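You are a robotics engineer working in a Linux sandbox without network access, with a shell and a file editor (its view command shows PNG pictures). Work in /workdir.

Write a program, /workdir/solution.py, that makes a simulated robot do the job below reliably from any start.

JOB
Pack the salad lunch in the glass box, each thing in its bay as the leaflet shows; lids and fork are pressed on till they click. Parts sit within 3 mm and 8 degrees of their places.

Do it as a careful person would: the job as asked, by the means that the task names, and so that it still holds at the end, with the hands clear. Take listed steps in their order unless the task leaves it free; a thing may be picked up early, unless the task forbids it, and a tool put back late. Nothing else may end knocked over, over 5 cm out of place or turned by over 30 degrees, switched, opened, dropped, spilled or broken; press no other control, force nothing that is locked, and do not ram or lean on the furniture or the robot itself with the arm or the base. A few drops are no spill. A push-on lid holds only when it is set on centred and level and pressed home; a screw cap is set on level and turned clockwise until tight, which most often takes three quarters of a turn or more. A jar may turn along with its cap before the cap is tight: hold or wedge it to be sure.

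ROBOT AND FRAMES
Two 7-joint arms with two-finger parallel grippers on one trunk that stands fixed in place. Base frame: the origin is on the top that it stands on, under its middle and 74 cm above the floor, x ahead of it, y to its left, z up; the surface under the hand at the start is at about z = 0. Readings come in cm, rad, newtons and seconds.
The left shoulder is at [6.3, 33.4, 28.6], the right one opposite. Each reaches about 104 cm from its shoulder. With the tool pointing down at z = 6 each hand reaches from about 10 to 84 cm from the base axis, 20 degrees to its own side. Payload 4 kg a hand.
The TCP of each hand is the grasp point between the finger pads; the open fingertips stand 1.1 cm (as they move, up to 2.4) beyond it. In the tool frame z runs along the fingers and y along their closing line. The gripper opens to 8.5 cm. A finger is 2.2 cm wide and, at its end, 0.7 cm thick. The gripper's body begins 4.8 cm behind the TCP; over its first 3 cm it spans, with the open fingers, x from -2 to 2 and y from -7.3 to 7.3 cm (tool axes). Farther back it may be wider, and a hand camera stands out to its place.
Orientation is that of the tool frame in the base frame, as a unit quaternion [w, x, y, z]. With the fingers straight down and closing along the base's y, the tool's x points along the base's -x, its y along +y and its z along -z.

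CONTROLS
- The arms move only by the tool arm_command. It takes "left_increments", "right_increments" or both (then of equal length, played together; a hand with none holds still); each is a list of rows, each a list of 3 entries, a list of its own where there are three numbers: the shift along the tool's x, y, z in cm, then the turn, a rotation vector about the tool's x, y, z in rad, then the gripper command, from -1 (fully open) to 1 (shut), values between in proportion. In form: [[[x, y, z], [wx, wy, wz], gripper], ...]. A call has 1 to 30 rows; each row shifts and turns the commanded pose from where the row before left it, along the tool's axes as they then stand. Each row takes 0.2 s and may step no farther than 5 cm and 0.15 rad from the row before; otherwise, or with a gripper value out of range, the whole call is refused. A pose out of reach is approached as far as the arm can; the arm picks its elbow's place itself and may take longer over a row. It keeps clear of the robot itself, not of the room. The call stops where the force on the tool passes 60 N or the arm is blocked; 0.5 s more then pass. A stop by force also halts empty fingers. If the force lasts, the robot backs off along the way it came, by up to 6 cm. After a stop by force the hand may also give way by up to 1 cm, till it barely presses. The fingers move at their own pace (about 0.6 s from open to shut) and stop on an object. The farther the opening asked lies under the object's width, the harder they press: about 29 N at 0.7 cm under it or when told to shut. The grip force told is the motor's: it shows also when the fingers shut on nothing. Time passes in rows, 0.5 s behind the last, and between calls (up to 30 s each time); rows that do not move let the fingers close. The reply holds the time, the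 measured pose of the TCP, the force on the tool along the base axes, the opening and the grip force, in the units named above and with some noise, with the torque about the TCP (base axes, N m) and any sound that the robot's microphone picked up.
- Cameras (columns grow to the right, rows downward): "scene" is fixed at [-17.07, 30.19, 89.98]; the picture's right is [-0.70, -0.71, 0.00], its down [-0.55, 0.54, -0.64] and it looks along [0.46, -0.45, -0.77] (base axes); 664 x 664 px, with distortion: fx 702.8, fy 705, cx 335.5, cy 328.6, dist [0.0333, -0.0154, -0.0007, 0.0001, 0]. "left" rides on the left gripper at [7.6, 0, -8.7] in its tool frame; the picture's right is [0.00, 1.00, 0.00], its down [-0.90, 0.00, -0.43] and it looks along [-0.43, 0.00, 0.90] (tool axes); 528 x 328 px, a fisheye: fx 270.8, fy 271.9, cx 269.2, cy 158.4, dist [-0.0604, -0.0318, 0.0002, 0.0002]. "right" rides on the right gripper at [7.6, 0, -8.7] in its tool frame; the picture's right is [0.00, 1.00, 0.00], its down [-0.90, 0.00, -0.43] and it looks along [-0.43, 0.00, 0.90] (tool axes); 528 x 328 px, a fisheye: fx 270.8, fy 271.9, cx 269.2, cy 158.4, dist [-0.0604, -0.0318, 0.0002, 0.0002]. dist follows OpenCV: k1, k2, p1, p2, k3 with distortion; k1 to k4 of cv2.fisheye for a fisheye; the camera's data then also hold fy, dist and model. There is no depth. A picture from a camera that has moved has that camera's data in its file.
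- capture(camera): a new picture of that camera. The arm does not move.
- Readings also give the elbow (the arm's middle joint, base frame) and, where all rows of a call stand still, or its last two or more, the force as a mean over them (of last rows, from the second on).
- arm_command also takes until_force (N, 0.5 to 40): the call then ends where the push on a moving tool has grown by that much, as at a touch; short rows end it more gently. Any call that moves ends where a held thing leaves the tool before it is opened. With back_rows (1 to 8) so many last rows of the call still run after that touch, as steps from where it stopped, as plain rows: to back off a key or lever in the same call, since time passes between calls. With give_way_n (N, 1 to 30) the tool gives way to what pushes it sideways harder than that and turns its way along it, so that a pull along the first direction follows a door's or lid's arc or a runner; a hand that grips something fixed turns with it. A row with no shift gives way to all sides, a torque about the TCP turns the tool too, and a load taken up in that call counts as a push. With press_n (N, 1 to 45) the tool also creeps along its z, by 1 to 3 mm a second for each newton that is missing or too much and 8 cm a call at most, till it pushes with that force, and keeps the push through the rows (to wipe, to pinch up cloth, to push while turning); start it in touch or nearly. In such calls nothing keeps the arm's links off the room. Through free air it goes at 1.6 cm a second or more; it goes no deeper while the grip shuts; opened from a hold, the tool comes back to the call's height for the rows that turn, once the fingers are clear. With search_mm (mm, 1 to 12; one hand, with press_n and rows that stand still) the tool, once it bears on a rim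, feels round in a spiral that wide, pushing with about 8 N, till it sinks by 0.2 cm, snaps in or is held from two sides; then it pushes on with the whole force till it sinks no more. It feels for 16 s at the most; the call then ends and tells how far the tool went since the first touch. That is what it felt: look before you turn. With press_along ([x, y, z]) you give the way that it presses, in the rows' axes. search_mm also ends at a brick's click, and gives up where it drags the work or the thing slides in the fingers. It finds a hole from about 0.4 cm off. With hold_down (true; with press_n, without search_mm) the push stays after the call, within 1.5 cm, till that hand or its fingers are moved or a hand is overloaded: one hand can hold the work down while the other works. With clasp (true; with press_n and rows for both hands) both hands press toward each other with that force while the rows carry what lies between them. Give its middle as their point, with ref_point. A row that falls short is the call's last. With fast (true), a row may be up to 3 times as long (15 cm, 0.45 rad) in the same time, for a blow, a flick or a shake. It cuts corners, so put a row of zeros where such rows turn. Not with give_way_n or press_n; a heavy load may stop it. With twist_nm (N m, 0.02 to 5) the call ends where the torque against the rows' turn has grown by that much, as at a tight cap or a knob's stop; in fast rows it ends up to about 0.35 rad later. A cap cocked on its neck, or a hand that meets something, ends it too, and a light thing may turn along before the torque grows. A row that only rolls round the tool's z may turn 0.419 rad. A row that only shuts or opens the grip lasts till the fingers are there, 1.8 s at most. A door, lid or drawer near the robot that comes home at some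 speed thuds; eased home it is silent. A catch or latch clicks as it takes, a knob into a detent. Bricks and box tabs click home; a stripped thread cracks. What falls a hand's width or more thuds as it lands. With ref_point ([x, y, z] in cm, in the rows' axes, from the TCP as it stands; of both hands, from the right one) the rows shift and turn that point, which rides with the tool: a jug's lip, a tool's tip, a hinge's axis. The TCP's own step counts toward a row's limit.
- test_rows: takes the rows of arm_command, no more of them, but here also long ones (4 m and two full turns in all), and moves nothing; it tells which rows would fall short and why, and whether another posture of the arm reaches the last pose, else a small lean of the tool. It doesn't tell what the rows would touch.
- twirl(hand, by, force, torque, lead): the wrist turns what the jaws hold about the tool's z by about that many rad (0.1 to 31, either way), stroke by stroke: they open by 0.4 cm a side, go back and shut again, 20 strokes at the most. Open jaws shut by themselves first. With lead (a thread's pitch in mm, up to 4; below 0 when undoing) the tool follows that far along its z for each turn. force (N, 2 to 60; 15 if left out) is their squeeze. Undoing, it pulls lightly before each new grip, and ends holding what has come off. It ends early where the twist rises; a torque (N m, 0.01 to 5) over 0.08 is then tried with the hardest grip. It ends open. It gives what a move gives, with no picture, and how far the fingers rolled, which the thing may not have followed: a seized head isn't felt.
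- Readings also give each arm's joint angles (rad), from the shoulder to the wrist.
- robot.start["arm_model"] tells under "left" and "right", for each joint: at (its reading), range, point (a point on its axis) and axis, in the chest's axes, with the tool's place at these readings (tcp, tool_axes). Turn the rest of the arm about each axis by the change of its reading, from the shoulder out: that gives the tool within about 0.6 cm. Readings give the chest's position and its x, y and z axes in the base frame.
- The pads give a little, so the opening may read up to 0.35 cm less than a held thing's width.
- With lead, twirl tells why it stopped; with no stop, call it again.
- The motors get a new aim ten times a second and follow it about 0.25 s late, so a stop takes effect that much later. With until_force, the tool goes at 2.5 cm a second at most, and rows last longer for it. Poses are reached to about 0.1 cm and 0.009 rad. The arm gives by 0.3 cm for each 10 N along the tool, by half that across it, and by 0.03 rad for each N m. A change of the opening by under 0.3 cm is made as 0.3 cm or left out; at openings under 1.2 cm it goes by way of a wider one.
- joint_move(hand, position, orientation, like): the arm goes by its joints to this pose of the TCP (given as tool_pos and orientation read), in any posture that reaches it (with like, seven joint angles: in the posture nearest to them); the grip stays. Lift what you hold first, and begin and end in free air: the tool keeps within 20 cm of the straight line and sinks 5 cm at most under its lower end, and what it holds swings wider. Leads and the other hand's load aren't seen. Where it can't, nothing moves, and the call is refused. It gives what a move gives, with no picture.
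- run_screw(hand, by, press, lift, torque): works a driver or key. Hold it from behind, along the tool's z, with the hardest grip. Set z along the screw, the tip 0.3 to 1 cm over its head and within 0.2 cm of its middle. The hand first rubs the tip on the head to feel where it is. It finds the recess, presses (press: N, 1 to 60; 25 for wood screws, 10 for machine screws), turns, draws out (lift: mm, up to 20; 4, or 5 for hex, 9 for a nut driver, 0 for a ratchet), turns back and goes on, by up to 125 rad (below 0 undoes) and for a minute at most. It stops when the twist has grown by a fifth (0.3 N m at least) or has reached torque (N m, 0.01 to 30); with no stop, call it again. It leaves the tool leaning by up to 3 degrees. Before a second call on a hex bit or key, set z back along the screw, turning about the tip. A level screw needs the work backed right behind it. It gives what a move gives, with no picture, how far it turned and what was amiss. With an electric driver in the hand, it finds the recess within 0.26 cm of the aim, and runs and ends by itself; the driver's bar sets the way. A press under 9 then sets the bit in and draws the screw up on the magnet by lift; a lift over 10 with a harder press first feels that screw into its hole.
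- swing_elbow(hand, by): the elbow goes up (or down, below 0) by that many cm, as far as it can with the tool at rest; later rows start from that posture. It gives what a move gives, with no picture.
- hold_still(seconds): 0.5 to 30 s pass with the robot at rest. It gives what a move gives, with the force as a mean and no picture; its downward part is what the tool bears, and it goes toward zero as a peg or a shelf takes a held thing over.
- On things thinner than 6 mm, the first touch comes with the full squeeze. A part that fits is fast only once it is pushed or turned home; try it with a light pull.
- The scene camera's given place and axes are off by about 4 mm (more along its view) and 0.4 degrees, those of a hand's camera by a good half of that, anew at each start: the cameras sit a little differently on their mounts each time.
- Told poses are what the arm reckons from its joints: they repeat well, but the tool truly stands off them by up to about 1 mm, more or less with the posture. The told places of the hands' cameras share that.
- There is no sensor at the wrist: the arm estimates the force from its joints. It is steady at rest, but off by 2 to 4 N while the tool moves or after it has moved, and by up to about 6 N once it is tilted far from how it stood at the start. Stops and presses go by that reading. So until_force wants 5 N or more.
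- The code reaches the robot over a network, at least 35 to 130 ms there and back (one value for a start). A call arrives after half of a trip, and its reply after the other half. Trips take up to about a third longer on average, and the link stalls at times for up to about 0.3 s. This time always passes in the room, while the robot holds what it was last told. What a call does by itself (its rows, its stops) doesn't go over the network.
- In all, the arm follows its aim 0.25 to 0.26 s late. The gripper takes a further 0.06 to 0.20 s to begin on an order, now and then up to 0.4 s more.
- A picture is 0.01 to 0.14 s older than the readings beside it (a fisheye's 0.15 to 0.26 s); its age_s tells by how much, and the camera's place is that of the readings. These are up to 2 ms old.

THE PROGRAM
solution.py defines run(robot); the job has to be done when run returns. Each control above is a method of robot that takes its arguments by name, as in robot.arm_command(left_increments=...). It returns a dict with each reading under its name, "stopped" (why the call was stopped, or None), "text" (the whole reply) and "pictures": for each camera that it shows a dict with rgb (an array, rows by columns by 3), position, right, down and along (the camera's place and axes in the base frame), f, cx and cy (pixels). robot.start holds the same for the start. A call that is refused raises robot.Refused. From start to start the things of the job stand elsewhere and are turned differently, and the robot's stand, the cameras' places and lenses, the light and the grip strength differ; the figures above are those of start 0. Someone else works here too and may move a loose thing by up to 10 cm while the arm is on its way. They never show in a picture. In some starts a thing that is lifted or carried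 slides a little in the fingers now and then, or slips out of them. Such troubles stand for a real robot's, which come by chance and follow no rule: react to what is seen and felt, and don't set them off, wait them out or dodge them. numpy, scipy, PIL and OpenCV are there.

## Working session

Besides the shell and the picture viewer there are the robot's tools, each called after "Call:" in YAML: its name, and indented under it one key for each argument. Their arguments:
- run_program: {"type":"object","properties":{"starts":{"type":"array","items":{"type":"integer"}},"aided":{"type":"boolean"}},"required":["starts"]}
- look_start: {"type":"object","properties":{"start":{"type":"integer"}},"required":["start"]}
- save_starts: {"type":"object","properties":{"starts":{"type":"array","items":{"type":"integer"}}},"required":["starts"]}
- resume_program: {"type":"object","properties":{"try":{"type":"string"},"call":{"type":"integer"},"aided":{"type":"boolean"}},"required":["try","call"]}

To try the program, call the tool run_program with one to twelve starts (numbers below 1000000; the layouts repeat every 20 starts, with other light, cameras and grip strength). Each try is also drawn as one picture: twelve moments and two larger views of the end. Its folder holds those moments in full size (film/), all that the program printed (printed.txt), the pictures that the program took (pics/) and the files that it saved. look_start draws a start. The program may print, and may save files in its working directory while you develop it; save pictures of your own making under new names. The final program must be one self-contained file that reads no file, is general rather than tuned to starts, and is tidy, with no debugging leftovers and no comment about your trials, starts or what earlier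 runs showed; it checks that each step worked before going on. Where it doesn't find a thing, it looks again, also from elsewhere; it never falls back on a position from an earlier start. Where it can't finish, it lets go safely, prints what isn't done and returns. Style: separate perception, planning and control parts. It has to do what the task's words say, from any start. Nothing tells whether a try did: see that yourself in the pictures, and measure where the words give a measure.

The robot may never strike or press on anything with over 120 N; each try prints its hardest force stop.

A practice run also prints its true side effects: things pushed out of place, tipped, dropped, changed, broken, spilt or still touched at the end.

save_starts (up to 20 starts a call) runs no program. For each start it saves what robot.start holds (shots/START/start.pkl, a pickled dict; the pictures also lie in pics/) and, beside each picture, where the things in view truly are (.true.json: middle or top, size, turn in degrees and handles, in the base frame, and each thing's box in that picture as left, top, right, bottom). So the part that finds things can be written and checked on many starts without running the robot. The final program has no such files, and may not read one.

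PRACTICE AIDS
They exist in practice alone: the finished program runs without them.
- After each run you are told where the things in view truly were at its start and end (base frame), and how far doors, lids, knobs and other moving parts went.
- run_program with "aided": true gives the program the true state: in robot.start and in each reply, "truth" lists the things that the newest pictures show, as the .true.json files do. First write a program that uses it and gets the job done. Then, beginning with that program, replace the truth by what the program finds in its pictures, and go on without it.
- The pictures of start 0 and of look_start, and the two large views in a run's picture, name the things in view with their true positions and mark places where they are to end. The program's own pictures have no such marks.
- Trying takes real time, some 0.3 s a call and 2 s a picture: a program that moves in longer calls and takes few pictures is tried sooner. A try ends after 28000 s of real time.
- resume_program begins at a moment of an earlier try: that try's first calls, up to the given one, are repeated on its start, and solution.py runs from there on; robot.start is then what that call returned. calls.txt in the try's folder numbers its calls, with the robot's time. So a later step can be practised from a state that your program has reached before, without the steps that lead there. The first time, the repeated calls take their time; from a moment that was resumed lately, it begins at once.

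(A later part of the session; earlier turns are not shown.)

```bash
cd /workdir/dev; cat parts/43_grasps.py
```

```text
# =============================================================================================
# Planning: where to grip a thing and where to set it down
# =============================================================================================

CARRYING_HEIGHT = 11.0
ACROSS, ALONG, ANY_WAY = (0, 180), (-90, 90), range(0, 360, 15)

# For a thing in one of the stances, the pads meet it at a height over its middle and at a spot on
# its x axis, and the fingertips pass that point by a depth. The hand turns about the upright, leans
# about its closing line, and rolls out of square where it has to.
Grip = namedtuple("Grip", "cost width turns height depths leans spots stances rolls",
                  defaults=[(0,), UPRIGHT, (0,)])
POT_GRIPS = [Grip(0, 4.28, ANY_WAY, 0.7, (1.1, 0.9, 0.6), (0, 10, 20, 30, 44, 56, 70, 86)),
             Grip(0.3, 4.2, ANY_WAY, 0.0, (0.9, 0.3), (0, 20), stances=UPSIDE_DOWN)]
EDGE_GRIP = Grip(0.3, 4.8, ACROSS, 0.0, (0.45, 0.15, 0.0), (0, 15, 30), (0, -1.4, 1.4, -2.8, 2.8, -4.0, 4.0),
                 ON_FACE, (0, 12, 24, 36))
GRIPS = {
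    LONG_DIVIDER: [Grip(0, 1.1, ACROSS, 1.6, (1.7, 1.0), (0, 10, 20)),
                   Grip(0.3, 0.3, ACROSS, 1.6, (1.7, 1.0), (0, 10, 20), (-2.0, 2.0, -4.0, 4.0, -5.2, 5.2, -5.9, 5.9),
                        UPRIGHT + UPSIDE_DOWN),
                   EDGE_GRIP._replace(spots=EDGE_GRIP.spots + (-5.5, 5.5))],
    SHORT_DIVIDER: [Grip(0, 0.3, ACROSS, 1.6, (1.7, 1.0), (0, 10, 20), (0, -1.4, 1.4, -2.8, 2.8, -4.2, 4.2)),
                    EDGE_GRIP],
    LETTUCE: [Grip(0, 5.45, ALONG, 1.2, (1.5, 1.1, 0.8, 0.5), (0, 10, 20, 30)),
              Grip(0.3, 4.95, ACROSS, 1.1, (1.6, 1.0), (0, 15, 30)),
              Grip(0.3, 5.45, ALONG, 1.2, (1.5, 0.8), (0, 20, 45), stances=ON_FACE + UPSIDE_DOWN),
              Grip(0.3, 4.95, ACROSS, 1.2, (1.5, 0.8), (0, 20, 45), stances=ON_END + UPSIDE_DOWN),
              Grip(0.6, 3.8, ACROSS, 1.2, (1.5, 0.8), (0, 20), stances=ON_FACE),
              Grip(0.6, 3.8, ALONG, 1.2, (1.5, 0.8), (0, 20), stances=ON_END)],
    EGG: [Grip(0, 5.49, ALONG, 0.9, (0.7, 0.5, 0.35), (0, 10, 20, 30)),
          Grip(0.3, 4.3, ACROSS, 0.9, (1.1, 0.8, 0.5), (0, 15, 30)),
          Grip(0.3, 5.49, ALONG, 0.2, (1.3, 0.7), (0, 20, 40), stances=ON_FACE),
          Grip(0.3, 4.3, ACROSS, -0.9, (0.5, 0.2), (0, 15), stances=UPSIDE_DOWN),
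          Grip(0.6, 5.49, ALONG, -0.9, (0.5, 0.2), (0, 15), stances=UPSIDE_DOWN)],
    DRESSING: POT_GRIPS,
    BACON: POT_GRIPS,
    POT_LID: [Grip(0, 4.93, ANY_WAY, 0.35, (0.7, 0.5, 0.3, 0.15), (0, 8, 16, 24, 32)),
              Grip(0.3, 4.93, ANY_WAY, 0.35, (0.7, 0.4), (0, 16), stances=UPSIDE_DOWN),
              Grip(0.6, 4.93, ANY_WAY, 0.0, (0.5,), (45, 58, 90), stances=UPRIGHT + UPSIDE_DOWN),
              Grip(3.0, 1.1, ACROSS, 2.2, (1.0, 0.6, 0.3), (0,), stances=ON_RIM)],
    BOX_LID: [Grip(0, 2.4, ACROSS, 0.45, (0.62, 0.45, 0.3), (0, 8, 16))],
    FORK: [Grip(0, 1.4, ACROSS, 0.25, (0.53, 0.38, 0.22), (0, 8, 16, 24), (-0.8,)),
           Grip(0.3, 1.4, ACROSS, 0.25, (0.53, 0.38, 0.22), (0, 8, 16, 24), (-2.0, 1.5, -4.5), UPRIGHT + UPSIDE_DOWN),
           Grip(0.3, 1.4, ACROSS, 0.25, (0.0,), (32, 40), (-0.8, 1.5))],
}

# A grasp is the tool's pose in the thing's frame. A site is where the hand takes or leaves a thing:
# it comes from high above to a pose near by, and from there straight to the tool pose. In a move
# with a meeting, the other hand takes the thing over in the air and sets it down. In a push, the
# shut fingers shift a thing along the table.
Grasp = namedtuple("Grasp", "tool width cost square", defaults=[0.0, True])
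Site = namedtuple("Site", "tool near high opening cost")
Meeting = namedtuple("Meeting", "giver taker grasp")
Move = namedtuple("Move", "side grasp pick drop goal meeting", defaults=[None])
Push = namedtuple("Push", "side site shift")
STAND_OFF, TAKING_SPARE = 7.0, 2.0
GREATEST_LEAN, CAPPING_LEAN = 63 * DEG, 10 * DEG


def both_ways(angles):
    return sorted({sign * angle * DEG for angle in angles for sign in (-1, 1)})


@functools.lru_cache(maxsize=None)
def grasps(kind):
    found = []
    for grip in GRIPS[kind]:
        for stance, turn, lean, roll, depth, spot in itertools.product(
                grip.stances, grip.turns, both_ways(grip.leans), both_ways(grip.rolls), grip.depths, grip.spots):
            axes = stance.T @ about_z(turn * DEG) @ about_x(roll) @ tool_axes(0, lean)
            width, slant = grip.width * math.cos(roll), abs(math.sin(roll))
            point = kind.middle + (spot, 0, 0) + grip.height * stance[2]
            tcp = point + (depth + slant * grip.width / 2 - tip_reach(width)) * axes[:, 2]
            cost = grip.cost + abs(lean) / (35 * DEG) + grip.depths[0] - depth + 0.4 * abs(spot) + 3 * slant
            found.append(Grasp(frame(tcp, axes), width, cost, roll == 0))
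    return sorted(found, key=lambda grasp: grasp.cost)


def alike_poses(kind, pose):
    """The poses in which a thing is the same as in this one."""
    turns = ANY_WAY if not kind.period else (0,) if kind in (LETTUCE, EGG, FORK) else (0, 180)
    return [pose @ level(0, 0, 0, turn * DEG) for turn in turns]


@functools.lru_cache(maxsize=None)
def swept_hand(width):
    """Balls (x, y, z, radius) that amply cover a hand as it comes up to a thing and shuts on it."""
    fingers = np.vstack([finger_points(width)[::2], finger_points(width + TAKING_SPARE)[::2]])
    middles, radii = HAND_BALLS[:, :3], HAND_BALLS[:, 3] * np.where(HAND_BALLS[:, 3] > 3.5, 1.45, 1.2)
    balls = np.vstack([np.c_[fingers, np.zeros(len(fingers))], np.c_[middles, radii]])
    return np.vstack([balls, balls[::3] - (0, 0, 3, 0)])


def hands_apart(first, second):
    """Whether two hands can hold a thing at the same time."""
    a, b = swept_hand(first.width), swept_hand(second.width)
    distances = cdist(transform(first.tool, a[:, :3]), transform(second.tool, b[:, :3]))
    return (distances - a[:, 3:] - b[:, 3]).min() > 0.5


class Planner:
    """Plans how to move one thing among the others, with the idle arm parked."""

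    def __init__(self, world, thing, failures=(), without=None):
        self.world, self.thing, self.kind, self.failures = world, thing, thing.kind, failures
        self.solids = world.solids(thing, without) + MAST + list(COLUMNS.values())
        self.floors, self.sites = world.floors(), {}
        tall = [solid for solid in self.solids if solid.corners()[:, 2].max() > CARRYING_HEIGHT]
        self.tall = {side: tall + arm_solids(other, parking_stop(other).posture.joints)[:4]
                     for side, other in OTHER_SIDE.items()}

    def site(self, side, pose, grasp, taking):
        """The site for a hand that takes or leaves the thing at a pose, or None if there is none."""
        tool = pose @ grasp.tool
        key = (side, taking, grasp.width, tuple(np.rint(tool[:3].ravel() * 500)))
        if key not in self.sites:
            self.sites[key] = self.fit_hand(side, pose, tool, grasp.width, taking)
        return self.sites[key]

    def fit_hand(self, side, pose, tool, width, taking):
        way = unit(UP - tool[2, 1] * tool[:3, 1])
        capping = self.kind is POT_LID and not taking and self.world.box.outside(*pose[:2, 3]) < 0
        if way[2] < 0.7 or -tool[2, 2] < math.cos(CAPPING_LEAN if capping else GREATEST_LEAN):
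            return None
        corners = transform(pose, self.kind.hull)
        solids = nearby(self.solids, tool[:3, 3], 24)
        if taking:
            rise = corners[:, 2].max() + 1.2 - transform(tool, finger_points(width))[:, 2].min()
        else:
            close = nearby(solids, transform(pose, self.kind.middle), 5.0)
            tops = [solid.corners()[:, 2].max() for solid in close]
            rise = min(max(tops, default=0), CARRYING_HEIGHT - 2) + 1.0 - corners[:, 2].min()
        near = shifted(tool, way * max(rise, 1.5) / way[2])
        high = shifted(near, UP * max(CARRYING_HEIGHT - corners[:, 2].min() - max(rise, 1.5), 1.0))
        arm = self.fit_arm(side, tool, high)
        if arm is None:
            return None
        own = [solid.placed(pose) for solid in self.kind.solids]
        if min(hand_gap(each, solids + own + self.floors) for each in (tool, near)) < 0.15:
            return None
        least = 1.5 * abs(tool[2, 1]) - 0.05 if self.kind in DIVIDERS else -0.05 if has_fallen(pose) else 0.08
        if gap(transform(tool, finger_points(width)), 0.0, self.floors) < least:
            return None
        fingers = self.fit_fingers(tool, way, width, taking, nearby(solids, tool[:3, 3], 10), own)
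        if fingers is None:
            return None
        failed = sum(abs(difference(tool, other)).max() < 0.3 for other in self.failures)
        return Site(tool, near, Stop(high, arm[0]), fingers[0], arm[1] + fingers[1] + failed)

    def fit_arm(self, side, tool, high):
        """A posture over the site from which the arm can go straight down, and its cost."""
        for swivel in SWIVELS:
            low, raised = solve_posture(side, tool, swivel), solve_posture(side, high, swivel)
            if not (low and raised) or abs(low.joints - raised.joints).max() > 1.0:
                continue
            tall = self.tall[side]
            if min(arm_gap(side, low, tall), arm_gap(side, raised, tall), hand_gap(high, tall)) > SWING_MARGIN / 2:
                return raised, max(low.strain, raised.strain) + 0.03 * max(reach_to(side, tool[:3, 3]) - HANDY, 0)
        return None

    def fit_fingers(self, tool, way, width, taking, solids, own):
        """The opening with which the fingers best pass the thing and its neighbours, and its cost."""
        best, spares = None, (2.0, 1.4, 0.9, 0.6) if taking else (0.7, 0.5)
        shut = transform(tool, finger_points(width))
        for spare in spares:
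            opening = max(width + spare, 1.5)
            points = transform(tool, finger_points(opening))
            if min(gap(points, 0.0, self.floors), gap(points, 0.0, own)) < 0.06:
                continue
            swept = np.vstack([shut] + [points + way * rise for rise in (0, 1.5, 4)])
            room = gap(swept, 0.0, solids)
            cost = 2 * max(0.7 - room, 0) + (0.6 if taking else 1.0) * (spares[0] - spare)
            if room > 0.03 and (best is None or cost < best[1]):
                best = opening, cost
        return best

    def best_drop(self, side, grasp, goals):
        """The cheapest site at which the hand can leave the thing at one of the goals, and that goal."""
        drops = [(self.site(side, goal, grasp, False), goal) for goal in goals]
        return min((each for each in drops if each[0]), key=lambda each: each[0].cost, default=(None, None))

    def best_move(self, pose, goals, side_costs):
        best, least = None, math.inf
        for grasp in grasps(self.kind):
            for side, side_cost in side_costs.items():
                cost = grasp.cost + side_cost
                pick = self.site(side, pose, grasp, True) if cost < least else None
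                if pick and cost + pick.cost < least:
                    drop, goal = self.best_drop(side, grasp, goals)
                    if drop and cost + pick.cost + drop.cost < least:
                        best, least = Move(side, grasp, pick, drop, goal), cost + pick.cost + drop.cost
        return best

    def meeting(self, side, first, second):
        """Stops at which the hand of this side holds the thing out, and the other is about to take it."""
        other, (a, b) = OTHER_SIDE[side], (first.tool[:3, 2], second.tool[:3, 2])
        apart = unit(a - b)
        together = unit(a + b) if np.linalg.norm(a + b) > 0.1 else unit(np.cross(first.tool[:3, 1], apart))
        own = np.c_[together, apart, np.cross(together, apart)]
        solids, best, least = CLUTTER + nearby(self.solids, np.array([34, 0, 30]), 45), None, math.inf
        for x, y, z, angle in itertools.product((30, 36, 24), (0, -10, 10), (19, 25, 31), range(0, 360, 30)):
            toward, across = about_y(angle * DEG) @ -UP, np.array([0, -OUTWARD[side], 0])
            pose = frame((x, y, z), np.c_[toward, across, np.cross(toward, across)] @ own.T) @ frame(-self.kind.middle)
            cost = 0.05 * z + 0.02 * abs(y)
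            tools = pose @ first.tool, pose @ second.tool, pose @ second.tool @ frame(-STAND_OFF * UP)
            ways = [postures(*each) for each in zip((side, other, other), tools)] if cost < least else [[]]
            if not all(ways) or abs(ways[1][0].joints - ways[2][0].joints).max() > 0.8:
                continue
            giver, taker, waiting = (each[0] for each in ways)
            cost += giver.strain + taker.strain + waiting.strain
            if cost < least and min(clearances(arm, posture.joints, finger_points(4), solids).min() for arm, posture
                                    in ((side, giver), (other, taker), (other, waiting))) > SWING_MARGIN + 0.5:
                best, least = Meeting(Stop(tools[0], giver), Stop(tools[2], waiting), second), cost
        return best

    def best_handover(self, pose, goals):
        """A move in which one hand picks the thing up and the other one sets it down."""
        pairs, square = [], [grasp for grasp in grasps(self.kind) if grasp.square]
        for side in SIDES:
            picks = ((grasp, site) for grasp in square if (site := self.site(side, pose, grasp, True)))
            drops = ((grasp, *drop) for grasp in square if (drop := self.best_drop(OTHER_SIDE[side], grasp, goals))[0])
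            picks = list(itertools.islice(picks, 48))
            drops = list(itertools.islice(drops, 48)) if picks else []
            for (second, drop, goal), (first, pick) in itertools.product(drops, picks):
                cost = first.cost + pick.cost + 1.5 * second.cost + drop.cost
                pairs.append((cost, second, Move(side, first, pick, drop, goal)))
        fitting = (pair for pair in sorted(pairs, key=lambda pair: pair[0]) if hands_apart(pair[2].grasp, pair[1]))
        for _, second, move in itertools.islice(fitting, 12):
            if meeting := self.meeting(move.side, move.grasp, second):
                return move._replace(meeting=meeting)
        return None

    def resting_poses(self, axes, count=2):
        """Poses, like these axes but for a turn, at a few handy, level spots with room all round."""
        grid = np.stack(np.meshgrid(np.arange(0, 60.0), np.arange(-64, 65.0), 1.5, indexing="ij"), -1)[:, :, 0]
        room = np.min([solid.distance(grid + UP * rise) for solid in self.solids for rise in (-1, 1, 5)], 0)
        edges = [block(*board.kind.size[:2], -9, 19).placed(board.pose) for board in self.world.boards()]
        rim = np.min([abs(edge.distance(grid)) for edge in edges], 0, initial=9)
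        merit = np.where((room > 1.5) & (rim > 1.0), np.minimum(room, 7) + np.minimum(rim, 2), -math.inf)
        spots = np.array([(x, y) for x in range(14, 46, 2) for y in range(-46, 48, 2)])
        turns = [about_z(turn * DEG) @ axes for turn in range(0, 360, 30)]
        body = np.array(list(itertools.product(np.linspace(-0.5, 0.5, 9), repeat=3))) * self.kind.size
        footprints = [np.unique(np.rint(body @ turn[:2].T).astype(int), axis=0) + spots[:, None] for turn in turns]
        merits = np.array([merit[cells[..., 0], cells[..., 1] + 64].min(1) for cells in footprints])
        ways = cdist(spots, [self.thing.middle[:2]])[:, 0]
        reaches = cdist(spots, [shoulder[:2] for shoulder in SHOULDERS.values()])
        awkward = np.maximum(0.5 * (28 - reaches), 0.2 * (reaches - HANDY)).clip(0).sum(1)
        ranks = np.median(np.maximum(merits, 0), 0) + merits.max(0) - awkward - np.where(ways < 4, 9, 0.1 * ways)
        poses = []
        while count and ranks.max() > -math.inf:
            index, count = ranks.argmax(), count - 1
            (x, y), ranks = spots[index], np.where(cdist(spots, spots[index][None])[:, 0] < 10, -math.inf, ranks)
            poses += [self.kind.resting(x, y, self.world.floor_at(x, y), turn)
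                      for turn, each in zip(turns, merits[:, index]) if each > 0]
        return poses

    def next_move(self, goals, side_costs):
        """A move to one of the goals, or else to a free spot at which the thing is easier to grip."""
        pose = self.thing.pose
        move = self.best_move(pose, goals, side_costs)
        if move:
            return move
        as_it_lies = self.resting_poses(pose[:3, :3])
        if self.kind in DIVIDERS:
            return self.best_handover(pose, goals) or self.best_move(pose, as_it_lies, side_costs)
        upright = self.resting_poses(np.eye(3))
        move = self.best_move(pose, upright, side_costs)
        if move or not has_fallen(pose):
            return move
        promising = [each for each in as_it_lies[::2] if self.best_move(each, upright, side_costs)]
        return (self.best_move(pose, promising, side_costs) or self.best_handover(pose, upright)
                or self.best_move(pose, as_it_lies, side_costs))

    def pressing_site(self, side):
        """A site at which the shut fingers stand on the middle of the thing."""
        own, heights = self.thing.solids(), np.arange(0, 5, 0.05)
        top = self.thing.middle + UP * next(
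            (each for each in heights if gap(self.thing.middle + oval_outline(2.2, 2.2, each), 0.0, own) > 0), 5)
        solids, sites = nearby(self.solids, top, 24), []
        for turn, lean in itertools.product(ANY_WAY, both_ways((0, 8, 16, 32))):
            axes = tool_axes(yaw_of(self.thing.pose) + turn * DEG, lean)
            tool = frame(top + 0.2 * UP - axes @ (1.1 * np.sign(lean), 0, tip_reach(0)), axes)
            high, fingers = shifted(tool, UP * (CARRYING_HEIGHT + 1 - top[2])), transform(tool, finger_points(0))
            arm, room = self.fit_arm(side, tool, high), min(gap(fingers, 0.0, solids), hand_gap(tool, solids))
            if arm and room > 0.15 and gap(fingers, 0.0, own) > 0.1:
                cost = arm[1] + abs(lean) / (16 * DEG) - 2 * min(room, 1.0) + 0.2 * abs(math.sin(turn * DEG))
                sites.append(Site(tool, shifted(tool, UP), Stop(high, arm[0]), 0.0, cost))
        return min(sites, key=lambda site: site.cost, default=None)

    def body(self, shrink):
        """Points all through the thing, but for a rim as thick as given."""
        ticks = [np.linspace(-half, half, int(2.5 * half) + 2) for half in np.maximum(self.kind.size / 2 - shrink, 0)]
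        points = transform(self.thing.pose, np.array(list(itertools.product(*ticks))) + self.kind.middle)
        return points[::len(points) // 400 + 1]

    def clear_shifts(self):
        """For each way along the table, the free shift that brings the thing to most room, and its merit."""
        body, middle, found = self.body(0.4), self.thing.middle, []
        bottom, boards = body[:, 2].min(), [board.solids()[0] for board in self.world.boards()]
        solids = [solid for solid in nearby(self.solids + boards, middle, 24)
                  if solid.corners()[:, 2].max() > bottom + 0.3]
        flat = body * (1, 1, 0) + UP * (bottom + 0.3)
        for turn in range(0, 360, 10):
            shifts = np.arange(0, 12, 0.25)[:, None] * about_z(yaw_of(self.thing.pose) + turn * DEG)[:, 0]
            gaps, rooms = (np.min([solid.distance(points + shifts[:, None]) for solid in solids + MAST], 0)
                           for points in (body, flat))
            free = np.cumsum((gaps[:, gaps[0] > 0.1] < 0.05).any(1)) == 0
            merits = []
            for shift, room in list(zip(shifts[free], np.minimum(rooms[free], 3.0)))[6::2]:
                floors = {self.world.floor_at(*(point + shift)[:2]) for point in flat[::len(flat) // 8 + 1]}
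                reach = min(reach_to(side, middle + shift) for side in SIDES)
                cost = 0.04 * np.linalg.norm(shift) + 0.1 * max(26 - reach, reach - 42, 0) + 0.7 * len(floors)
                merits.append((room.mean() + 0.5 * room.min() - cost, shift))
            found += sorted(merits, key=lambda each: -each[0])[:1]
        return sorted(found, key=lambda each: -each[0])

    def starts_behind(self, way):
        """Tool poses, with their costs, from which the shut fingers meet the thing when they go that way."""
        own, body, middle, across = self.thing.solids(), self.body(0.0), self.thing.middle, np.cross(UP, way)
        backs = np.arange(11, 0, -0.2)[:, None] * way
        for aside, floor, rise in itertools.product((0, -1.2, 1.2), (0.0, BOARD_TOP), (0.1, 0.7, 1.15)):
            met = body[abs((body - middle) @ across - aside) < 0.6, 2] > floor + rise + (0.35 if rise > 0.1 else 0.1)
            if not met.any() or floor + rise < body[:, 2].min() - 1.2:
                continue
            for turn, lean in itertools.product(range(0, 360, 90), both_ways((0, 16, 32))):
                axes = tool_axes(math.atan2(way[1], way[0]) + turn * DEG, lean)
                fingers = finger_points(0) @ axes.T
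                tips = fingers[fingers[:, 2] < fingers[:, 2].min() + 0.05].mean(0)
                places = middle * (1, 1, 0) + (floor + rise) * UP + aside * across - tips - backs
                gaps = np.min([solid.distance(fingers[::2] + places[:, None]).min(1) for solid in own], 0)
                cost = abs(lean) + floor + rise + 0.5 * abs(aside)
                yield frame(places[max(np.argmax(gaps < 0.4) - 1, 0)], axes), cost

    def pushing_site(self, side, shift):
        """A site just behind the thing from which the shut fingers can push it by a shift."""
        solids, own = nearby(self.solids, self.thing.middle, 30), self.thing.solids()
        for tool, cost in sorted(self.starts_behind(unit(shift)), key=lambda start: start[1]):
            path = [shifted(tool, UP * rise) for rise in (1, 2, 4)]
            path += [shifted(tool, share * (shift + 0.5 * unit(shift))) for share in np.linspace(0, 1, 7)]
            swept = np.array([transform(each, finger_points(0)) for each in path])
            if gap(swept, 0.0, self.floors) < 0.05 or gap(swept, 0.0, solids) < 0.1 or gap(swept[:3], 0.0, own) < 0.2:
                continue
            high = shifted(tool, UP * (CARRYING_HEIGHT + 3.5 - tool[2, 3]))
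            arm = self.fit_arm(side, path[-1], tool) and self.fit_arm(side, tool, high)
            failed = any(math.dist(tool[:3, 3], other[:3, 3]) < 1 for other in self.failures)
            if arm and not failed and min(hand_gap(each, solids + self.floors) for each in path) > 0.3:
                return Site(tool, shifted(tool, UP), Stop(high, arm[0]), 0.0, cost + arm[1])
        return None

    def best_push(self):
        """The best of the clear shifts that a hand can give the thing, or None."""
        sides = sorted(SIDES, key=lambda side: abs(reach_to(side, self.thing.middle) - 36))
        pushes = ((site.cost - 2 * merit, Push(side, site, shift)) for side in sides
                  for merit, shift in self.clear_shifts() if (site := self.pushing_site(side, shift)))
        return min(itertools.islice(pushes, 10), key=lambda each: each[0], default=(0, None))[1]
```

```bash
cd /workdir/dev; cat parts/25_world.py parts/22_fit.py; cat ed.py build.sh
```

```text
class Thing:
    """A thing on the table, with its pose as last seen (None while it is not found)."""

    def __init__(self, kind):
        self.kind, self.pose, self.origin = kind, None, None
        self.handled = self.dropped = self.packed = self.clicked = False
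        self.presses, self.misses, self.mistakes = 0, 0, []

    @property
    def middle(self):
        return transform(self.pose, self.kind.middle)

    def outside(self, x, y):
        """How far a point of the table lies outside of the thing's outline."""
        return (abs(transform(inverse(self.pose), (x, y, 0))[:2]) - self.kind.size[:2] / 2).max()

    def solids(self):
        return [solid.placed(self.pose) for solid in self.kind.solids]

    def covers(self):
        if self.kind is BOX:
            return [Cover(block(2.4, 10.4, 0, 0.15, x=x).placed(self.pose), "green") for x in (-7.6, 7.6)]
        return [] if self.kind in BOARDS else [Cover(solid, self.kind.material) for solid in self.solids()]


class World:
    """What is known about the things on the table. They are listed in the order of their search."""

    def __init__(self):
        kinds = [LEAFLET, BOX_LID, BOX, *BOARDS[::-1], LONG_DIVIDER, SHORT_DIVIDER, SHORT_DIVIDER,
                 POT_LID, POT_LID, LETTUCE, FORK, BACON, EGG, DRESSING]
        self.things = [Thing(kind) for kind in kinds]
        self.box, self.rails, self.lettuce_top = self.one(BOX), [], []

    def one(self, kind):
        return next(thing for thing in self.things if thing.kind is kind)

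    def known(self, *without):
        return [thing for thing in self.things if thing.pose is not None and thing not in without]

    def boards(self):
        return [thing for thing in self.known() if thing.kind in BOARDS]

    def in_box(self, thing):
        return self.box.outside(*thing.middle[:2]) < 0

    def covers(self, without=None):
        robot = MAST + [block(13, 13, 0, 36, 6, *SHOULDERS[side][:2]) for side in SIDES]
        return ([Cover(solid, None) for solid in robot]
                + [cover for thing in self.known(without) for cover in thing.covers()])

    def solids(self, *without):
        """All that stands up from the table and the boards."""
        return [solid for thing in self.known(*without) if thing.kind not in BOARDS
                for solid in thing.solids()] + self.rails

    def floors(self):
        """The table and the boards; these are taken a little larger than they are."""
        return TABLE + [block(*(board.kind.size[:2] + 0.5), 0, BOARD_TOP, 1.2).placed(board.pose)
                        for board in self.boards()]

    def floor_at(self, x, y):
        return BOARD_TOP if any(board.outside(x, y) < 0 for board in self.boards()) else 0.0

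    def supports(self, kind, x, y):
        """The heights on which a thing at this place may rest."""
        if kind in FIXTURES:
            return [0.0]
        if self.box.pose is not None and self.box.outside(x, y) < 0:
            return HEIGHTS_IN_BOX[kind]
        boards = [board.outside(x, y) for board in self.boards()]
        nearest, margin = min(boards) if len(boards) == len(BOARDS) else 0.0, kind.size[0] / 2 + 1
        return [0.0] * int(nearest > -margin) + [BOARD_TOP] * int(nearest < margin)

    def put(self, thing, pose):
        """Note a thing's pose. The box keeps the ends that it was given, and takes its contents along."""
        if thing is self.box and thing.pose is not None:
            if pose[:3, 0] @ thing.pose[:3, 0] < 0:
                pose = pose @ level(0, 0, 0, math.pi)
            for packed in (other for other in self.known() if other.packed):
                packed.pose = pose @ inverse(thing.pose) @ packed.pose
        thing.pose = pose

    def search(self, thing, views, count=5):
        """Find a thing anywhere in the views, but not where it was mistaken before.

        One that has been dropped may lie on top of others.
        """
        kind, covers, best, best_merit = thing.kind, self.covers(thing), None, 0.0
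        if thing is self.box:
            covers = [cover for other in self.known(thing) if not other.packed for cover in other.covers()]
        if kind in BOARDS:
            covers += [Cover(other.solids()[0], "board") for other in self.boards() if other is not thing]
        places = candidates(kind, views, covers, count + len(thing.mistakes))
        if thing.dropped:
            alike = [cover for cover in covers if cover.material in (None, kind.material)]
            places = candidates(kind, views, alike, 3, lying=kind in DIVIDERS) + places
            places += candidates(kind, views, covers, 8, lying=True) if kind is EGG else []
        for x, y, yaw in places:
            if any(math.dist((x, y), mistake[:2]) < 2 for mistake in thing.mistakes):
                continue
            found = settle(kind, x, y, yaw, self.supports(kind, x, y), views, covers)
            found = end_to_end(kind, found, best_views(views, transform(found.pose, kind.middle), 4), covers)
            merit = found.score * min(share_in_sight(kind, found.pose, views, covers) + 0.15, 1)
            if found.score > GOOD_FIT and merit > best_merit:
                best, best_merit = found, merit
            if best_merit > 0.65:
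                break
        if best:
            self.put(thing, best.pose)
        return best is not None

    def measure(self, thing, views):
        """Measure a thing near its last place. Every view has to agree with the result.

        A thing that the hand has just set down or pressed home is most likely as it was left, all the
        more so where other green things hide much of its outline.
        """
        kind, covers, (x, y, _) = thing.kind, self.covers(thing), thing.middle
        found = settle(kind, x, y, yaw_of(thing.pose), self.supports(kind, x, y), views, covers)
        found, enough = end_to_end(kind, found, views, covers), GOOD_FIT
        if thing.handled or thing.clicked:
            as_left = refit(kind, thing.pose, views, covers, RESTING, (5, 3, 2, 2))
            trust = 1.0 if thing.clicked else 0.25 if kind.material == "green" else 0.1
            if as_left.score > max(found.score - trust, FAIR_FIT):
                found, enough = as_left, FAIR_FIT
        checks = [fit(kind, found.pose, [view], covers, STILL, (2,)) for view in views]
        if found.score < enough or any(each.count > WELL_SEEN and each.score < enough / 2 for each in checks):
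            return False
        self.put(thing, right_way_round(kind, found.pose, views, self.lettuce_top))
        if kind is LETTUCE and not self.lettuce_top and thing.pose[2, 2] > 0.8:
            self.lettuce_top = leaf_patterns(thing.pose, views)
        return True

    def follow(self, thing, views):
        """Correct a thing's pose a little if the views show it well. False if it has gone.

        The dividers that sit in the box show where it is when its strips are covered. All places
        depend on the box, so it is only corrected by views from above.
        """
        least = 0.68 if thing is self.box else 0.0
        views = [view for view in best_views(views, thing.middle, 3)
                 if math.dist(view.eye, thing.middle) < 38 and unit(view.eye - thing.middle)[2] > least]
        if not views:
            return True
        covers = covers_near(self.covers(thing), thing.kind, thing.pose, views)
        riders = [Rider(other.kind, inverse(thing.pose) @ other.pose, self.covers(other)) for other in self.known()
                  if thing is self.box and other.packed and other.kind in DIVIDERS]
        found = refit(thing.kind, thing.pose, views, covers, STILL * (2, 2, 1, 1, 1, 2), (5, 3, 2), riders)
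        if found.count >= WELL_SEEN and found.score < GOOD_FIT:
            farther = refit(thing.kind, thing.pose, views, covers, RESTING, (12, 9, 6, 4, 3, 2), riders)
            found = farther if farther.score > found.score + 0.1 else found
        if found.count >= WELL_SEEN and found.score > GOOD_FIT:
            self.put(thing, found.pose)
        return found.count < WELL_SEEN or found.score > (POOR_FIT / 2 if thing is self.box else POOR_FIT)


# =============================================================================================
# Perception: fitting a thing's outline to the edges in pictures
# =============================================================================================

PROFILE_STEP = 0.5
Edges = namedtuple("Edges", "points slopes offsets strengths")
Fit = namedtuple("Fit", "pose score count")
Cover = namedtuple("Cover", "solid material")
Rider = namedtuple("Rider", "kind place covers")


def outline(patch, pose, view):
    """Points round a patch as a view sees it, each with its pixel and the outward direction there."""
    camera, corners = view.pose, transform(pose, patch.corners)
    local = (corners - camera[:3, 3]) @ camera[:3, :3]
    turned_away = patch.facing and patch.facing * unit(camera[:3, 3] - corners[0]) @ pose[:3, 2] < 0.2
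    if turned_away or local[:, 2].min() < 1:
        return None
    order = cv2.convexHull((local[:, :2] / local[:, 2:]).astype(np.float32), returnPoints=False)[:, 0]
    ring = corners[np.append(order, order[0])]
    lengths = np.linalg.norm(np.diff(view.project(ring), axis=0), axis=1)
    shares = np.r_[0, np.cumsum(lengths ** 0.8)]
    count = int(np.clip(lengths.sum() / 3.5, 16, 100))
    at = np.interp((np.arange(count) + 0.5) / count * shares[-1], shares, np.arange(len(ring)))
    index = at.astype(int)
    along = ring[index + 1] - ring[index]
    points = ring[index] + (at - index)[:, None] * along
    pixels, *moved = view.project(points + 0.01 * np.vstack([np.zeros(3), np.eye(3)])[:, None])
    jacobian = (np.stack(moved, -1) - pixels[..., None]) / 0.01
    tangents = unit(np.einsum("nij,nj->ni", jacobian, unit(along)))
    normals = np.c_[tangents[:, 1], -tangents[:, 0]]
    return points, pixels, normals, np.einsum("ni,nij->nj", normals, jacobian)


def find_edges(patch, pose, view, covers, reach):
    """For the points in sight on a patch's outline, the best edge within so many pixels."""
    found = outline(patch, pose, view)
    if found is None:
        return None
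    visible, eye = view.shows(found[0]), view.eye
    for cover in covers + view.covers:
        visible &= ~cover.solid.hides(eye, found[0], behind=cover.material == patch.material)
    if not visible.any():
        return None
    points, pixels, normals, slopes = (values[visible] for values in found)
    steps = np.arange(-reach - 2, reach + 2.1, PROFILE_STEP)
    profiles = view.sample(view.layer(patch.material), pixels[:, None] + steps[:, None] * normals[:, None])
    change = np.linalg.norm(profiles[:, 5:-3, :3] - profiles[:, 3:-5, :3], axis=-1)
    contrast = change / (profiles[:, :, 0].mean(1, keepdims=True) + 10)
    inside, outside = profiles[:, :-8, 3], profiles[:, 8:, 3]
    if patch.material in ("pale", "glass"):
        gate = inside
    else:
        gate = ramp(np.maximum(inside, profiles[:, 2:-6, 3]) - outside, 0.08, 0.4)
    steps, rows = steps[4:-4], np.arange(len(points))
    peaks = (change[:, 1:-1] >= change[:, :-2]) & (change[:, 1:-1] >= change[:, 2:])
    strength = (ramp(contrast, 0.012, 0.05) * gate)[:, 1:-1] * peaks
    merit = strength * np.sqrt(contrast[:, 1:-1]) * np.exp(-0.7 * (steps[1:-1] / reach) ** 2)
    best = merit.argmax(1)
    before, peak, after = (change[rows, best + k] for k in range(3))
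    fine = np.clip(0.5 * (before - after) / (before - 2 * peak + after - 1e-9), -1, 1)
    return Edges(points, slopes, steps[best + 1] + fine * PROFILE_STEP, strength[rows, best])


def edges_of(kind, pose, view, covers, reach):
    found = [find_edges(patch, pose, view, covers, reach) for patch in kind.patches_at(pose)]
    return [edges for edges in found if edges is not None]


def sensitivity(edges, pivot):
    """How many pixels each edge point moves for a small shift and turn in the pivot's axes."""
    turning = np.cross(edges.points - pivot[:3, 3], edges.slopes)
    return np.hstack([edges.slopes @ pivot[:3, :3], turning @ pivot[:3, :3]])


def robust_step(matrix, offsets, strengths, so_far, spread, reach):
    """The step that best meets the edges, ignoring stray ones, while the sum keeps near the spread."""
    prior, step = np.diag((0.6 / np.asarray(spread)) ** 2), np.zeros(len(so_far))
    for scale in np.array([4.0, 2.0, 1.0, 1.0]) * max(0.5, reach / 5):
        weighted = matrix.T * (strengths / (1 + ((matrix @ step - offsets) / scale) ** 2))
        step = np.linalg.solve(weighted @ matrix + prior, weighted @ offsets - prior @ so_far)
    return step


def covers_near(covers, kind, pose, views):
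    """The covers that lie near a line of sight to a thing."""
    middle, radius = transform(pose, kind.middle), np.linalg.norm(kind.size) / 2 + 4
    sight = np.vstack([middle + np.arange(-9, 40, 3)[:, None] * unit(view.eye - middle) for view in views])
    return [cover for cover in covers if cover.solid.distance(sight).min() < radius]


def fit(kind, pose, views, covers, spread, reaches=(7, 5, 3, 2, 2), riders=()):
    """Move a thing, and the riders that are fast to it, onto their edges.

    The spread tells how far it may go and turn, along its length, across it and upward.
    """
    pivot = frame(transform(pose, kind.middle), about_z(yaw_of(pose)))
    relative, total = inverse(pivot) @ pose, np.zeros(6)
    parts = [Rider(kind, np.eye(4), covers), *riders]
    for reach in reaches:
        found = [edges for view in views for part in parts
                 for edges in edges_of(part.kind, pose @ part.place, view, part.covers, reach)]
        if not found:
            return Fit(pose, 0.0, 0)
        edges = Edges(*map(np.concatenate, zip(*found)))
        matrix = sensitivity(edges, frame(transform(pivot, total[:3]), pivot[:3, :3]))
        step = robust_step(matrix, edges.offsets, edges.strengths, total, spread, reach)
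        total += step
        pose = nudged(pivot, total) @ relative
    met = edges.strengths * np.exp(-((matrix @ step - edges.offsets) / 1.1) ** 2)
    return Fit(pose, float(met.sum() / (len(met) + 12)), len(met))


def calibrate(camera, box_pose, views, covers):
    """Find how a camera sits on its mount from views all round the box. Returns the box's fit."""
    pivot, total = box_pose, np.zeros(12)
    spread = np.r_[2, 2, 1e-3, 1e-4, 1e-4, 0.1, [0.25] * 3, [0.004] * 3]
    for reach in (9, 7, 5, 3, 2, 2):
        box_pose, camera.offset = nudged(pivot, total[:6]), total[6:].copy()
        found = [(edges, view) for view in views for edges in edges_of(BOX, box_pose, view, covers, reach)]
        matrix = np.vstack([np.hstack([sensitivity(edges, box_pose), -sensitivity(edges, view.pose)])
                            for edges, view in found])
        edges = Edges(*map(np.concatenate, zip(*(edges for edges, _ in found))))
        total += robust_step(matrix, edges.offsets, edges.strengths, total, spread, reach)
    camera.offset = total[6:].copy()
    return fit(BOX, nudged(pivot, total[:6]), views, covers, spread[:6], (2,))
def sub(f,a,b):
    import glob
    f=glob.glob(f'/workdir/dev/parts/{f}*.py')[0] if f[0].isdigit() else f
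    s=open(f).read(); assert s.count(a)>=1,(f,a); open(f,'w').write(s.replace(a,b))
def between(f,a,b,new):
    import glob
    f=glob.glob(f'/workdir/dev/parts/{f}*.py')[0] if f[0].isdigit() else f
    s=open(f).read(); i=s.index(a); j=s.index(b,i+1) if b else len(s); open(f,'w').write(s[:i]+new+s[j:])
#!/bin/bash
cd /workdir/dev
if [ "$1" = final ]; then cat parts/[0-9]*.py > ../solution.py; else cat parts/[0-9]*.py debug.py > ../solution.py; fi
python3 -m py_compile ../solution.py && wc -l ../solution.py
```

```bash
cd /workdir/dev; cat parts/14_things.py; grep -n "def refit" -A14 parts/23_search.py; grep -n "def has_fallen" -A5 parts/*.py; grep -n "def end_to_end" -A22 parts/23_search.py
```

```text
# =============================================================================================
# The things of the job
# =============================================================================================

BOX_FLOOR, BOARD_TOP = 0.7, 1.2

# A patch is a convex part that shows in one material. A flat one faces up (1) or down (-1).
Patch = namedtuple("Patch", "material corners facing", defaults=[0])


ON_FACE, ON_END = [about_x(90 * DEG), about_x(-90 * DEG)], [about_y(90 * DEG), about_y(-90 * DEG)]
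UPRIGHT, UPSIDE_DOWN = [np.eye(3)], [about_x(math.pi)]
ON_RIM = [about_x(90 * DEG) @ about_z(turn * DEG) for turn in range(0, 360, 20)]


def has_fallen(pose):
    return pose[2, 2] < 0.5


class Kind:
    """The looks and the bulk of a kind of thing.

    Its outline repeats after a turn by period (0 if it is round); turns are those at which it is
    easily mistaken for itself; falls are the other ways in which it can come to lie, and then it
    may show other patches.
    """

    def __init__(self, name, size, patches, solids, period=math.pi, turns=(0,), falls=(), body=(),
                 fallen_patches=None):
        self.name, self.size, self.patches, self.solids = name, np.array(size, float), patches, solids
        self.fallen_patches = fallen_patches or patches
        self.period, self.turns, self.falls = period, np.array(turns) * DEG, falls
        self.material = patches[0].material
        self.middle = np.array([0, 0, size[2] / 2])
        self.hull = np.vstack([patch.corners for patch in (*patches, *self.fallen_patches)] + list(body))

    def patches_at(self, pose):
        return self.fallen_patches if has_fallen(pose) else self.patches

    def turned(self, pose, axes):
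        """The pose turned about the thing's middle, in its own axes."""
        return pose @ frame(self.middle, axes) @ frame(-self.middle)

    def resting(self, x, y, support, axes):
        """The pose in which it lies on a support with its middle over x, y."""
        pose = frame(np.array([x, y, 0]) - axes @ self.middle, axes)
        lowest = transform(pose, self.hull)[:, 2].min() if axes[2, 2] < 0.999 else pose[2, 3]
        return shifted(pose, UP * (support - lowest))


def slab(length, width, radius, bottom, top, centre=0.0):
    return np.vstack([rounded_outline(length, width, radius, z, centre) for z in (bottom, top)])


def drum(bottom_width, bottom, top_width, top):
    return np.vstack([oval_outline(bottom_width, bottom_width, bottom),
                      oval_outline(top_width, top_width, top)])


def make_leaflet():
    """The sheet on its stand, known by the green lids that are printed in its lower row."""
    sheet = frame((0, 0, 13.3), about_x(60 * DEG))
    slanted = np.array([(-2.3, 2.3, 0), (3.6, 0.8, 0), (2.3, -2.3, 0), (-3.6, -0.8, 0)])
    prints = [slanted + (-8.1, -7.7, 0), slanted + (8.0, -7.1, 0),
              rounded_outline(7.2, 4.9, 0, 0) + (16.0, -8.35, 0)]
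    return Kind("leaflet", (42, 16, 27), [Patch("green", transform(sheet, each)) for each in prints],
                [Solid(sheet @ frame((0, 0.4, 0)), (42.4, 30.4, 0.4)), block(42, 12, 0, 13, y=6)],
                period=2 * math.pi)


def make_box():
    """The glass hardly shows; the box is known by the two green strips under its floor."""
    strips = [Patch("green", rounded_outline(2.4, 10.4, 0, 0.15, side * 7.6), 1) for side in (-1, 1)]
    walls = [block(20, 0.4, 0, 6.3, y=side * 6.5) for side in (-1, 1)]
    walls += [block(0.4, 13.4, 0, 6.3, x=side * 9.8) for side in (-1, 1)]
    return Kind("glass box", (20, 13.4, 6.3), strips, walls + [block(20, 13.4, 0, BOX_FLOOR)])


def make_board(length, width):
    return Kind("board", (length, width, BOARD_TOP), [Patch("board", slab(length, width, 1.2, 0.6, BOARD_TOP))],
                [block(length, width, 0, BOARD_TOP, 1.2)])


def make_divider(name, length, ribs=()):
    """Standing, a divider has its lower edge hidden."""
    return Kind(name, (length, 0.3, 4.8), [Patch("green", slab(length, 0.3, 0, 0.3, 4.83))],
                [block(length, 0.3, 0, 4.8), *ribs], falls=ON_FACE[:1], body=[rib.corners() for rib in ribs],
                fallen_patches=[Patch("green", slab(length, 0.3, 0, 0, 4.8))])


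def make_egg():
    """Half an egg with its cut face up; the yolk lies a little toward -x."""
    patches = [Patch("yolk", oval_outline(2.44, 2.44, 2.3, -0.2), 1),
               Patch("pale", oval_outline(5.56, 4.34, 2.27), 1)]
    bowl = [oval_outline(5.5 * scale, 4.3 * scale, z) for z, scale in ((0, 0.6), (0.7, 0.82), (1.4, 0.95), (2.2, 1))]
    return Kind("egg", (5.5, 4.3, 2.2), patches, [block(5.5, 4.3, 0, 2.2, 2.1)], turns=range(0, 360, 45),
                falls=[*UPSIDE_DOWN, about_x(80 * DEG)],
                fallen_patches=[Patch("pale", bowl[0], -1), Patch("pale", np.vstack(bowl))])


def make_pot(name, material):
    """Standing, a pot shows its glass under the filling's top; lying, it shows the whole filling."""
    standing = [Patch(material, oval_outline(4.0, 4.0, 3.23), 1), Patch("glass", drum(3.96, 0.02, 3.98, 3.24))]
    lying = [Patch(material, oval_outline(4.0, 4.0, 3.1), 1), Patch("glass", drum(3.7, 0.1, 4.02, 3.1))]
    return Kind(name, (4.3, 4.3, 3.4), standing, [block(4.3, 4.3, 0, 3.4, 2.15)], period=0,
                falls=[about_y(86 * DEG), *UPSIDE_DOWN], body=[drum(3.82, 0, 4.3, 3.4)], fallen_patches=lying)


LEAFLET, BOX, BOARDS = make_leaflet(), make_box(), [make_board(30, 25), make_board(28, 23)]
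LONG_DIVIDER = make_divider("long divider", 12.3, [block(1.0, 1.1, 1.3, 4.8)])
SHORT_DIVIDER = make_divider("short divider", 9.2)
LETTUCE = Kind("lettuce", (5.5, 5.0, 3.8), [Patch("leaf", slab(5.44, 4.8, 1.2, 0.15, 3.86))],
               [block(5.5, 5.0, 0, 3.8, 1.2)], turns=(0, 45, 90, 135), falls=[ON_FACE[0], ON_END[0]])
EGG, DRESSING, BACON = make_egg(), make_pot("dressing pot", "pale"), make_pot("bacon pot", "red")
POT_LID = Kind("pot lid", (5, 5, 1.1), [Patch("green", drum(4.88, 0.03, 4.94, 1.1))],
               [block(5, 5, 0, 1.1, 2.5)], period=0, falls=ON_FACE[:1])
BOX_LID = Kind("box lid", (20.4, 13.8, 2.7), [Patch("green", slab(20.36, 13.76, 1.28, 0.75, 0.96))],
               [block(20.4, 13.8, 0, 1.0, 1.2), block(9, 2.4, 1.0, 2.0)]
               + [block(1.2, 2.4, 2.0, 2.7, x=side * 3.9) for side in (-1, 1)],
               body=[slab(19, 12.4, 1, 0, 0.7)])
FORK = Kind("fork", (16, 2.2, 0.9),
            [Patch("red", np.vstack([slab(12.05, 1.4, 0, 0.4, 0.7, -1.92), slab(12.05, 1.1, 0, 0, 0.9, -1.92)])),
             Patch("red", slab(3.4, 2.17, 0, 0.2, 0.42, 6.15))],
            [block(12.5, 1.4, 0, 0.9, x=-1.75), block(3.5, 2.2, 0, 0.5, x=6.25)], turns=(0, 180))
FIXTURES, DIVIDERS = (LEAFLET, BOX, *BOARDS), (LONG_DIVIDER, SHORT_DIVIDER)
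SOFT, POTS, CLICKING = (LETTUCE, EGG), (DRESSING, BACON), (POT_LID, BOX_LID, FORK)
DIVIDER_RAIL = block(5.6, 1.6, 0, 1.0)

# A place lies in the frame of the thing that holds it. The box's x is to the right in the leaflet.
Place = namedtuple("Place", "kind holder pose")
LEAFLET_STEPS = [
    Place(LONG_DIVIDER, BOX, level(0, 0, BOX_FLOOR, math.pi / 2)),
    Place(SHORT_DIVIDER, BOX, level(-4.87, 0, BOX_FLOOR)),
    Place(SHORT_DIVIDER, BOX, level(4.87, 0, BOX_FLOOR)),
    Place(LETTUCE, BOX, level(-4.83, 3.18, BOX_FLOOR)),
    Place(EGG, BOX, level(-4.83, -3.18, BOX_FLOOR)),
    Place(DRESSING, BOX, level(4.83, 3.18, BOX_FLOOR)),
    Place(BACON, BOX, level(4.83, -3.18, BOX_FLOOR)),
    Place(POT_LID, DRESSING, level(0, 0, 2.6)),
    Place(POT_LID, BACON, level(0, 0, 2.6)),
    Place(BOX_LID, BOX, level(0, 0, 5.75)),
    Place(FORK, BOX_LID, level(0.05, 0, 2.0)),
]
HEIGHTS_IN_BOX = {**{place.kind: (BOX_FLOOR,) for place in LEAFLET_STEPS},
                  POT_LID: (BOX_FLOOR, 3.35), BOX_LID: (5.8,), FORK: (7.8, 6.7)}
180:def refit(kind, pose, views, covers, spread, reaches, riders=()):
181-    """A fit near a pose that is well known. The ends of a divider show too little to move it by."""
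182-    return fit(kind, pose, views, covers, np.r_[0.01, spread[1:]] if kind in DIVIDERS else spread, reaches, riders)
183-
184-
185-def end_to_end(kind, found, views, covers):
186-    """The sides of a slender thing hardly tell where it ends, so it is tried at steps along them."""
187-    if kind.size[0] < 6 * kind.size[1]:
188-        return found
189-    starts = [found.pose @ level(shift, 0, 0) for shift in (-1.8, -0.9, 0.9, 1.8)]
190-    others = [fit(kind, pose, views, covers, RESTING * (1, 1, 1, 1, 1, 0.1)) for pose in starts]
191-    return max([found] + others, key=lambda each: each.score)
192-
193-
194-def taper(pose, view):
parts/14_things.py:18:def has_fallen(pose):
parts/14_things.py-19-    return pose[2, 2] < 0.5
parts/14_things.py-20-
parts/14_things.py-21-
parts/14_things.py-22-class Kind:
parts/14_things.py-23-    """The looks and the bulk of a kind of thing.
185:def end_to_end(kind, found, views, covers):
186-    """The sides of a slender thing hardly tell where it ends, so it is tried at steps along them."""
187-    if kind.size[0] < 6 * kind.size[1]:
188-        return found
189-    starts = [found.pose @ level(shift, 0, 0) for shift in (-1.8, -0.9, 0.9, 1.8)]
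190-    others = [fit(kind, pose, views, covers, RESTING * (1, 1, 1, 1, 1, 0.1)) for pose in starts]
191-    return max([found] + others, key=lambda each: each.score)
192-
193-
194-def taper(pose, view):
195-    """By how much the radius of a lying pot grows with each cm along its axis, going by its sides."""
196-    middle, axis = transform(pose, BACON.middle), pose[:3, 2]
197-    across = unit(np.cross(axis, view.eye - middle))
198-    along, slopes = np.linspace(-1.3, 1.3, 27), np.linspace(-0.2, 0.2, 21)
199-    radii = np.arange(1.65, 2.45, 0.035)[:, None] + slopes[:, None, None] * along
200-    found = []
201-    for side in (-1, 1):
202-        pixels = view.project(middle + along[:, None] * axis + side * radii[..., None] * across)
203-        lines = np.array([view.sample(view.layer("glass"), each).mean(1)[:, :3] for each in pixels])
204-        found.append(slopes[((lines[:, 2:] - lines[:, :-2]) ** 2).sum((1, 2)).argmax()])
205-    return np.mean(found)
206-
207-
```

```bash
cd /workdir; ls | head -30; ls tries 2>/dev/null | tail -15; D=$(ls -d */055_start1065 2>/dev/null); echo $D; cat $D/printed.txt | head -30; grep -n -i "push" $D/log.txt | head
```

```text
__pycache__
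dev
pics
runs
shots
solution.py
start0
tab.py
runs/055_start1065
The lunch is packed.
32:#196 PUSH ('left', array([1.32, 8.9 , 0.  ]), array([30.01, 33.89,  4.77]), array([ 0.,  0., -1.])) 4.0s
```

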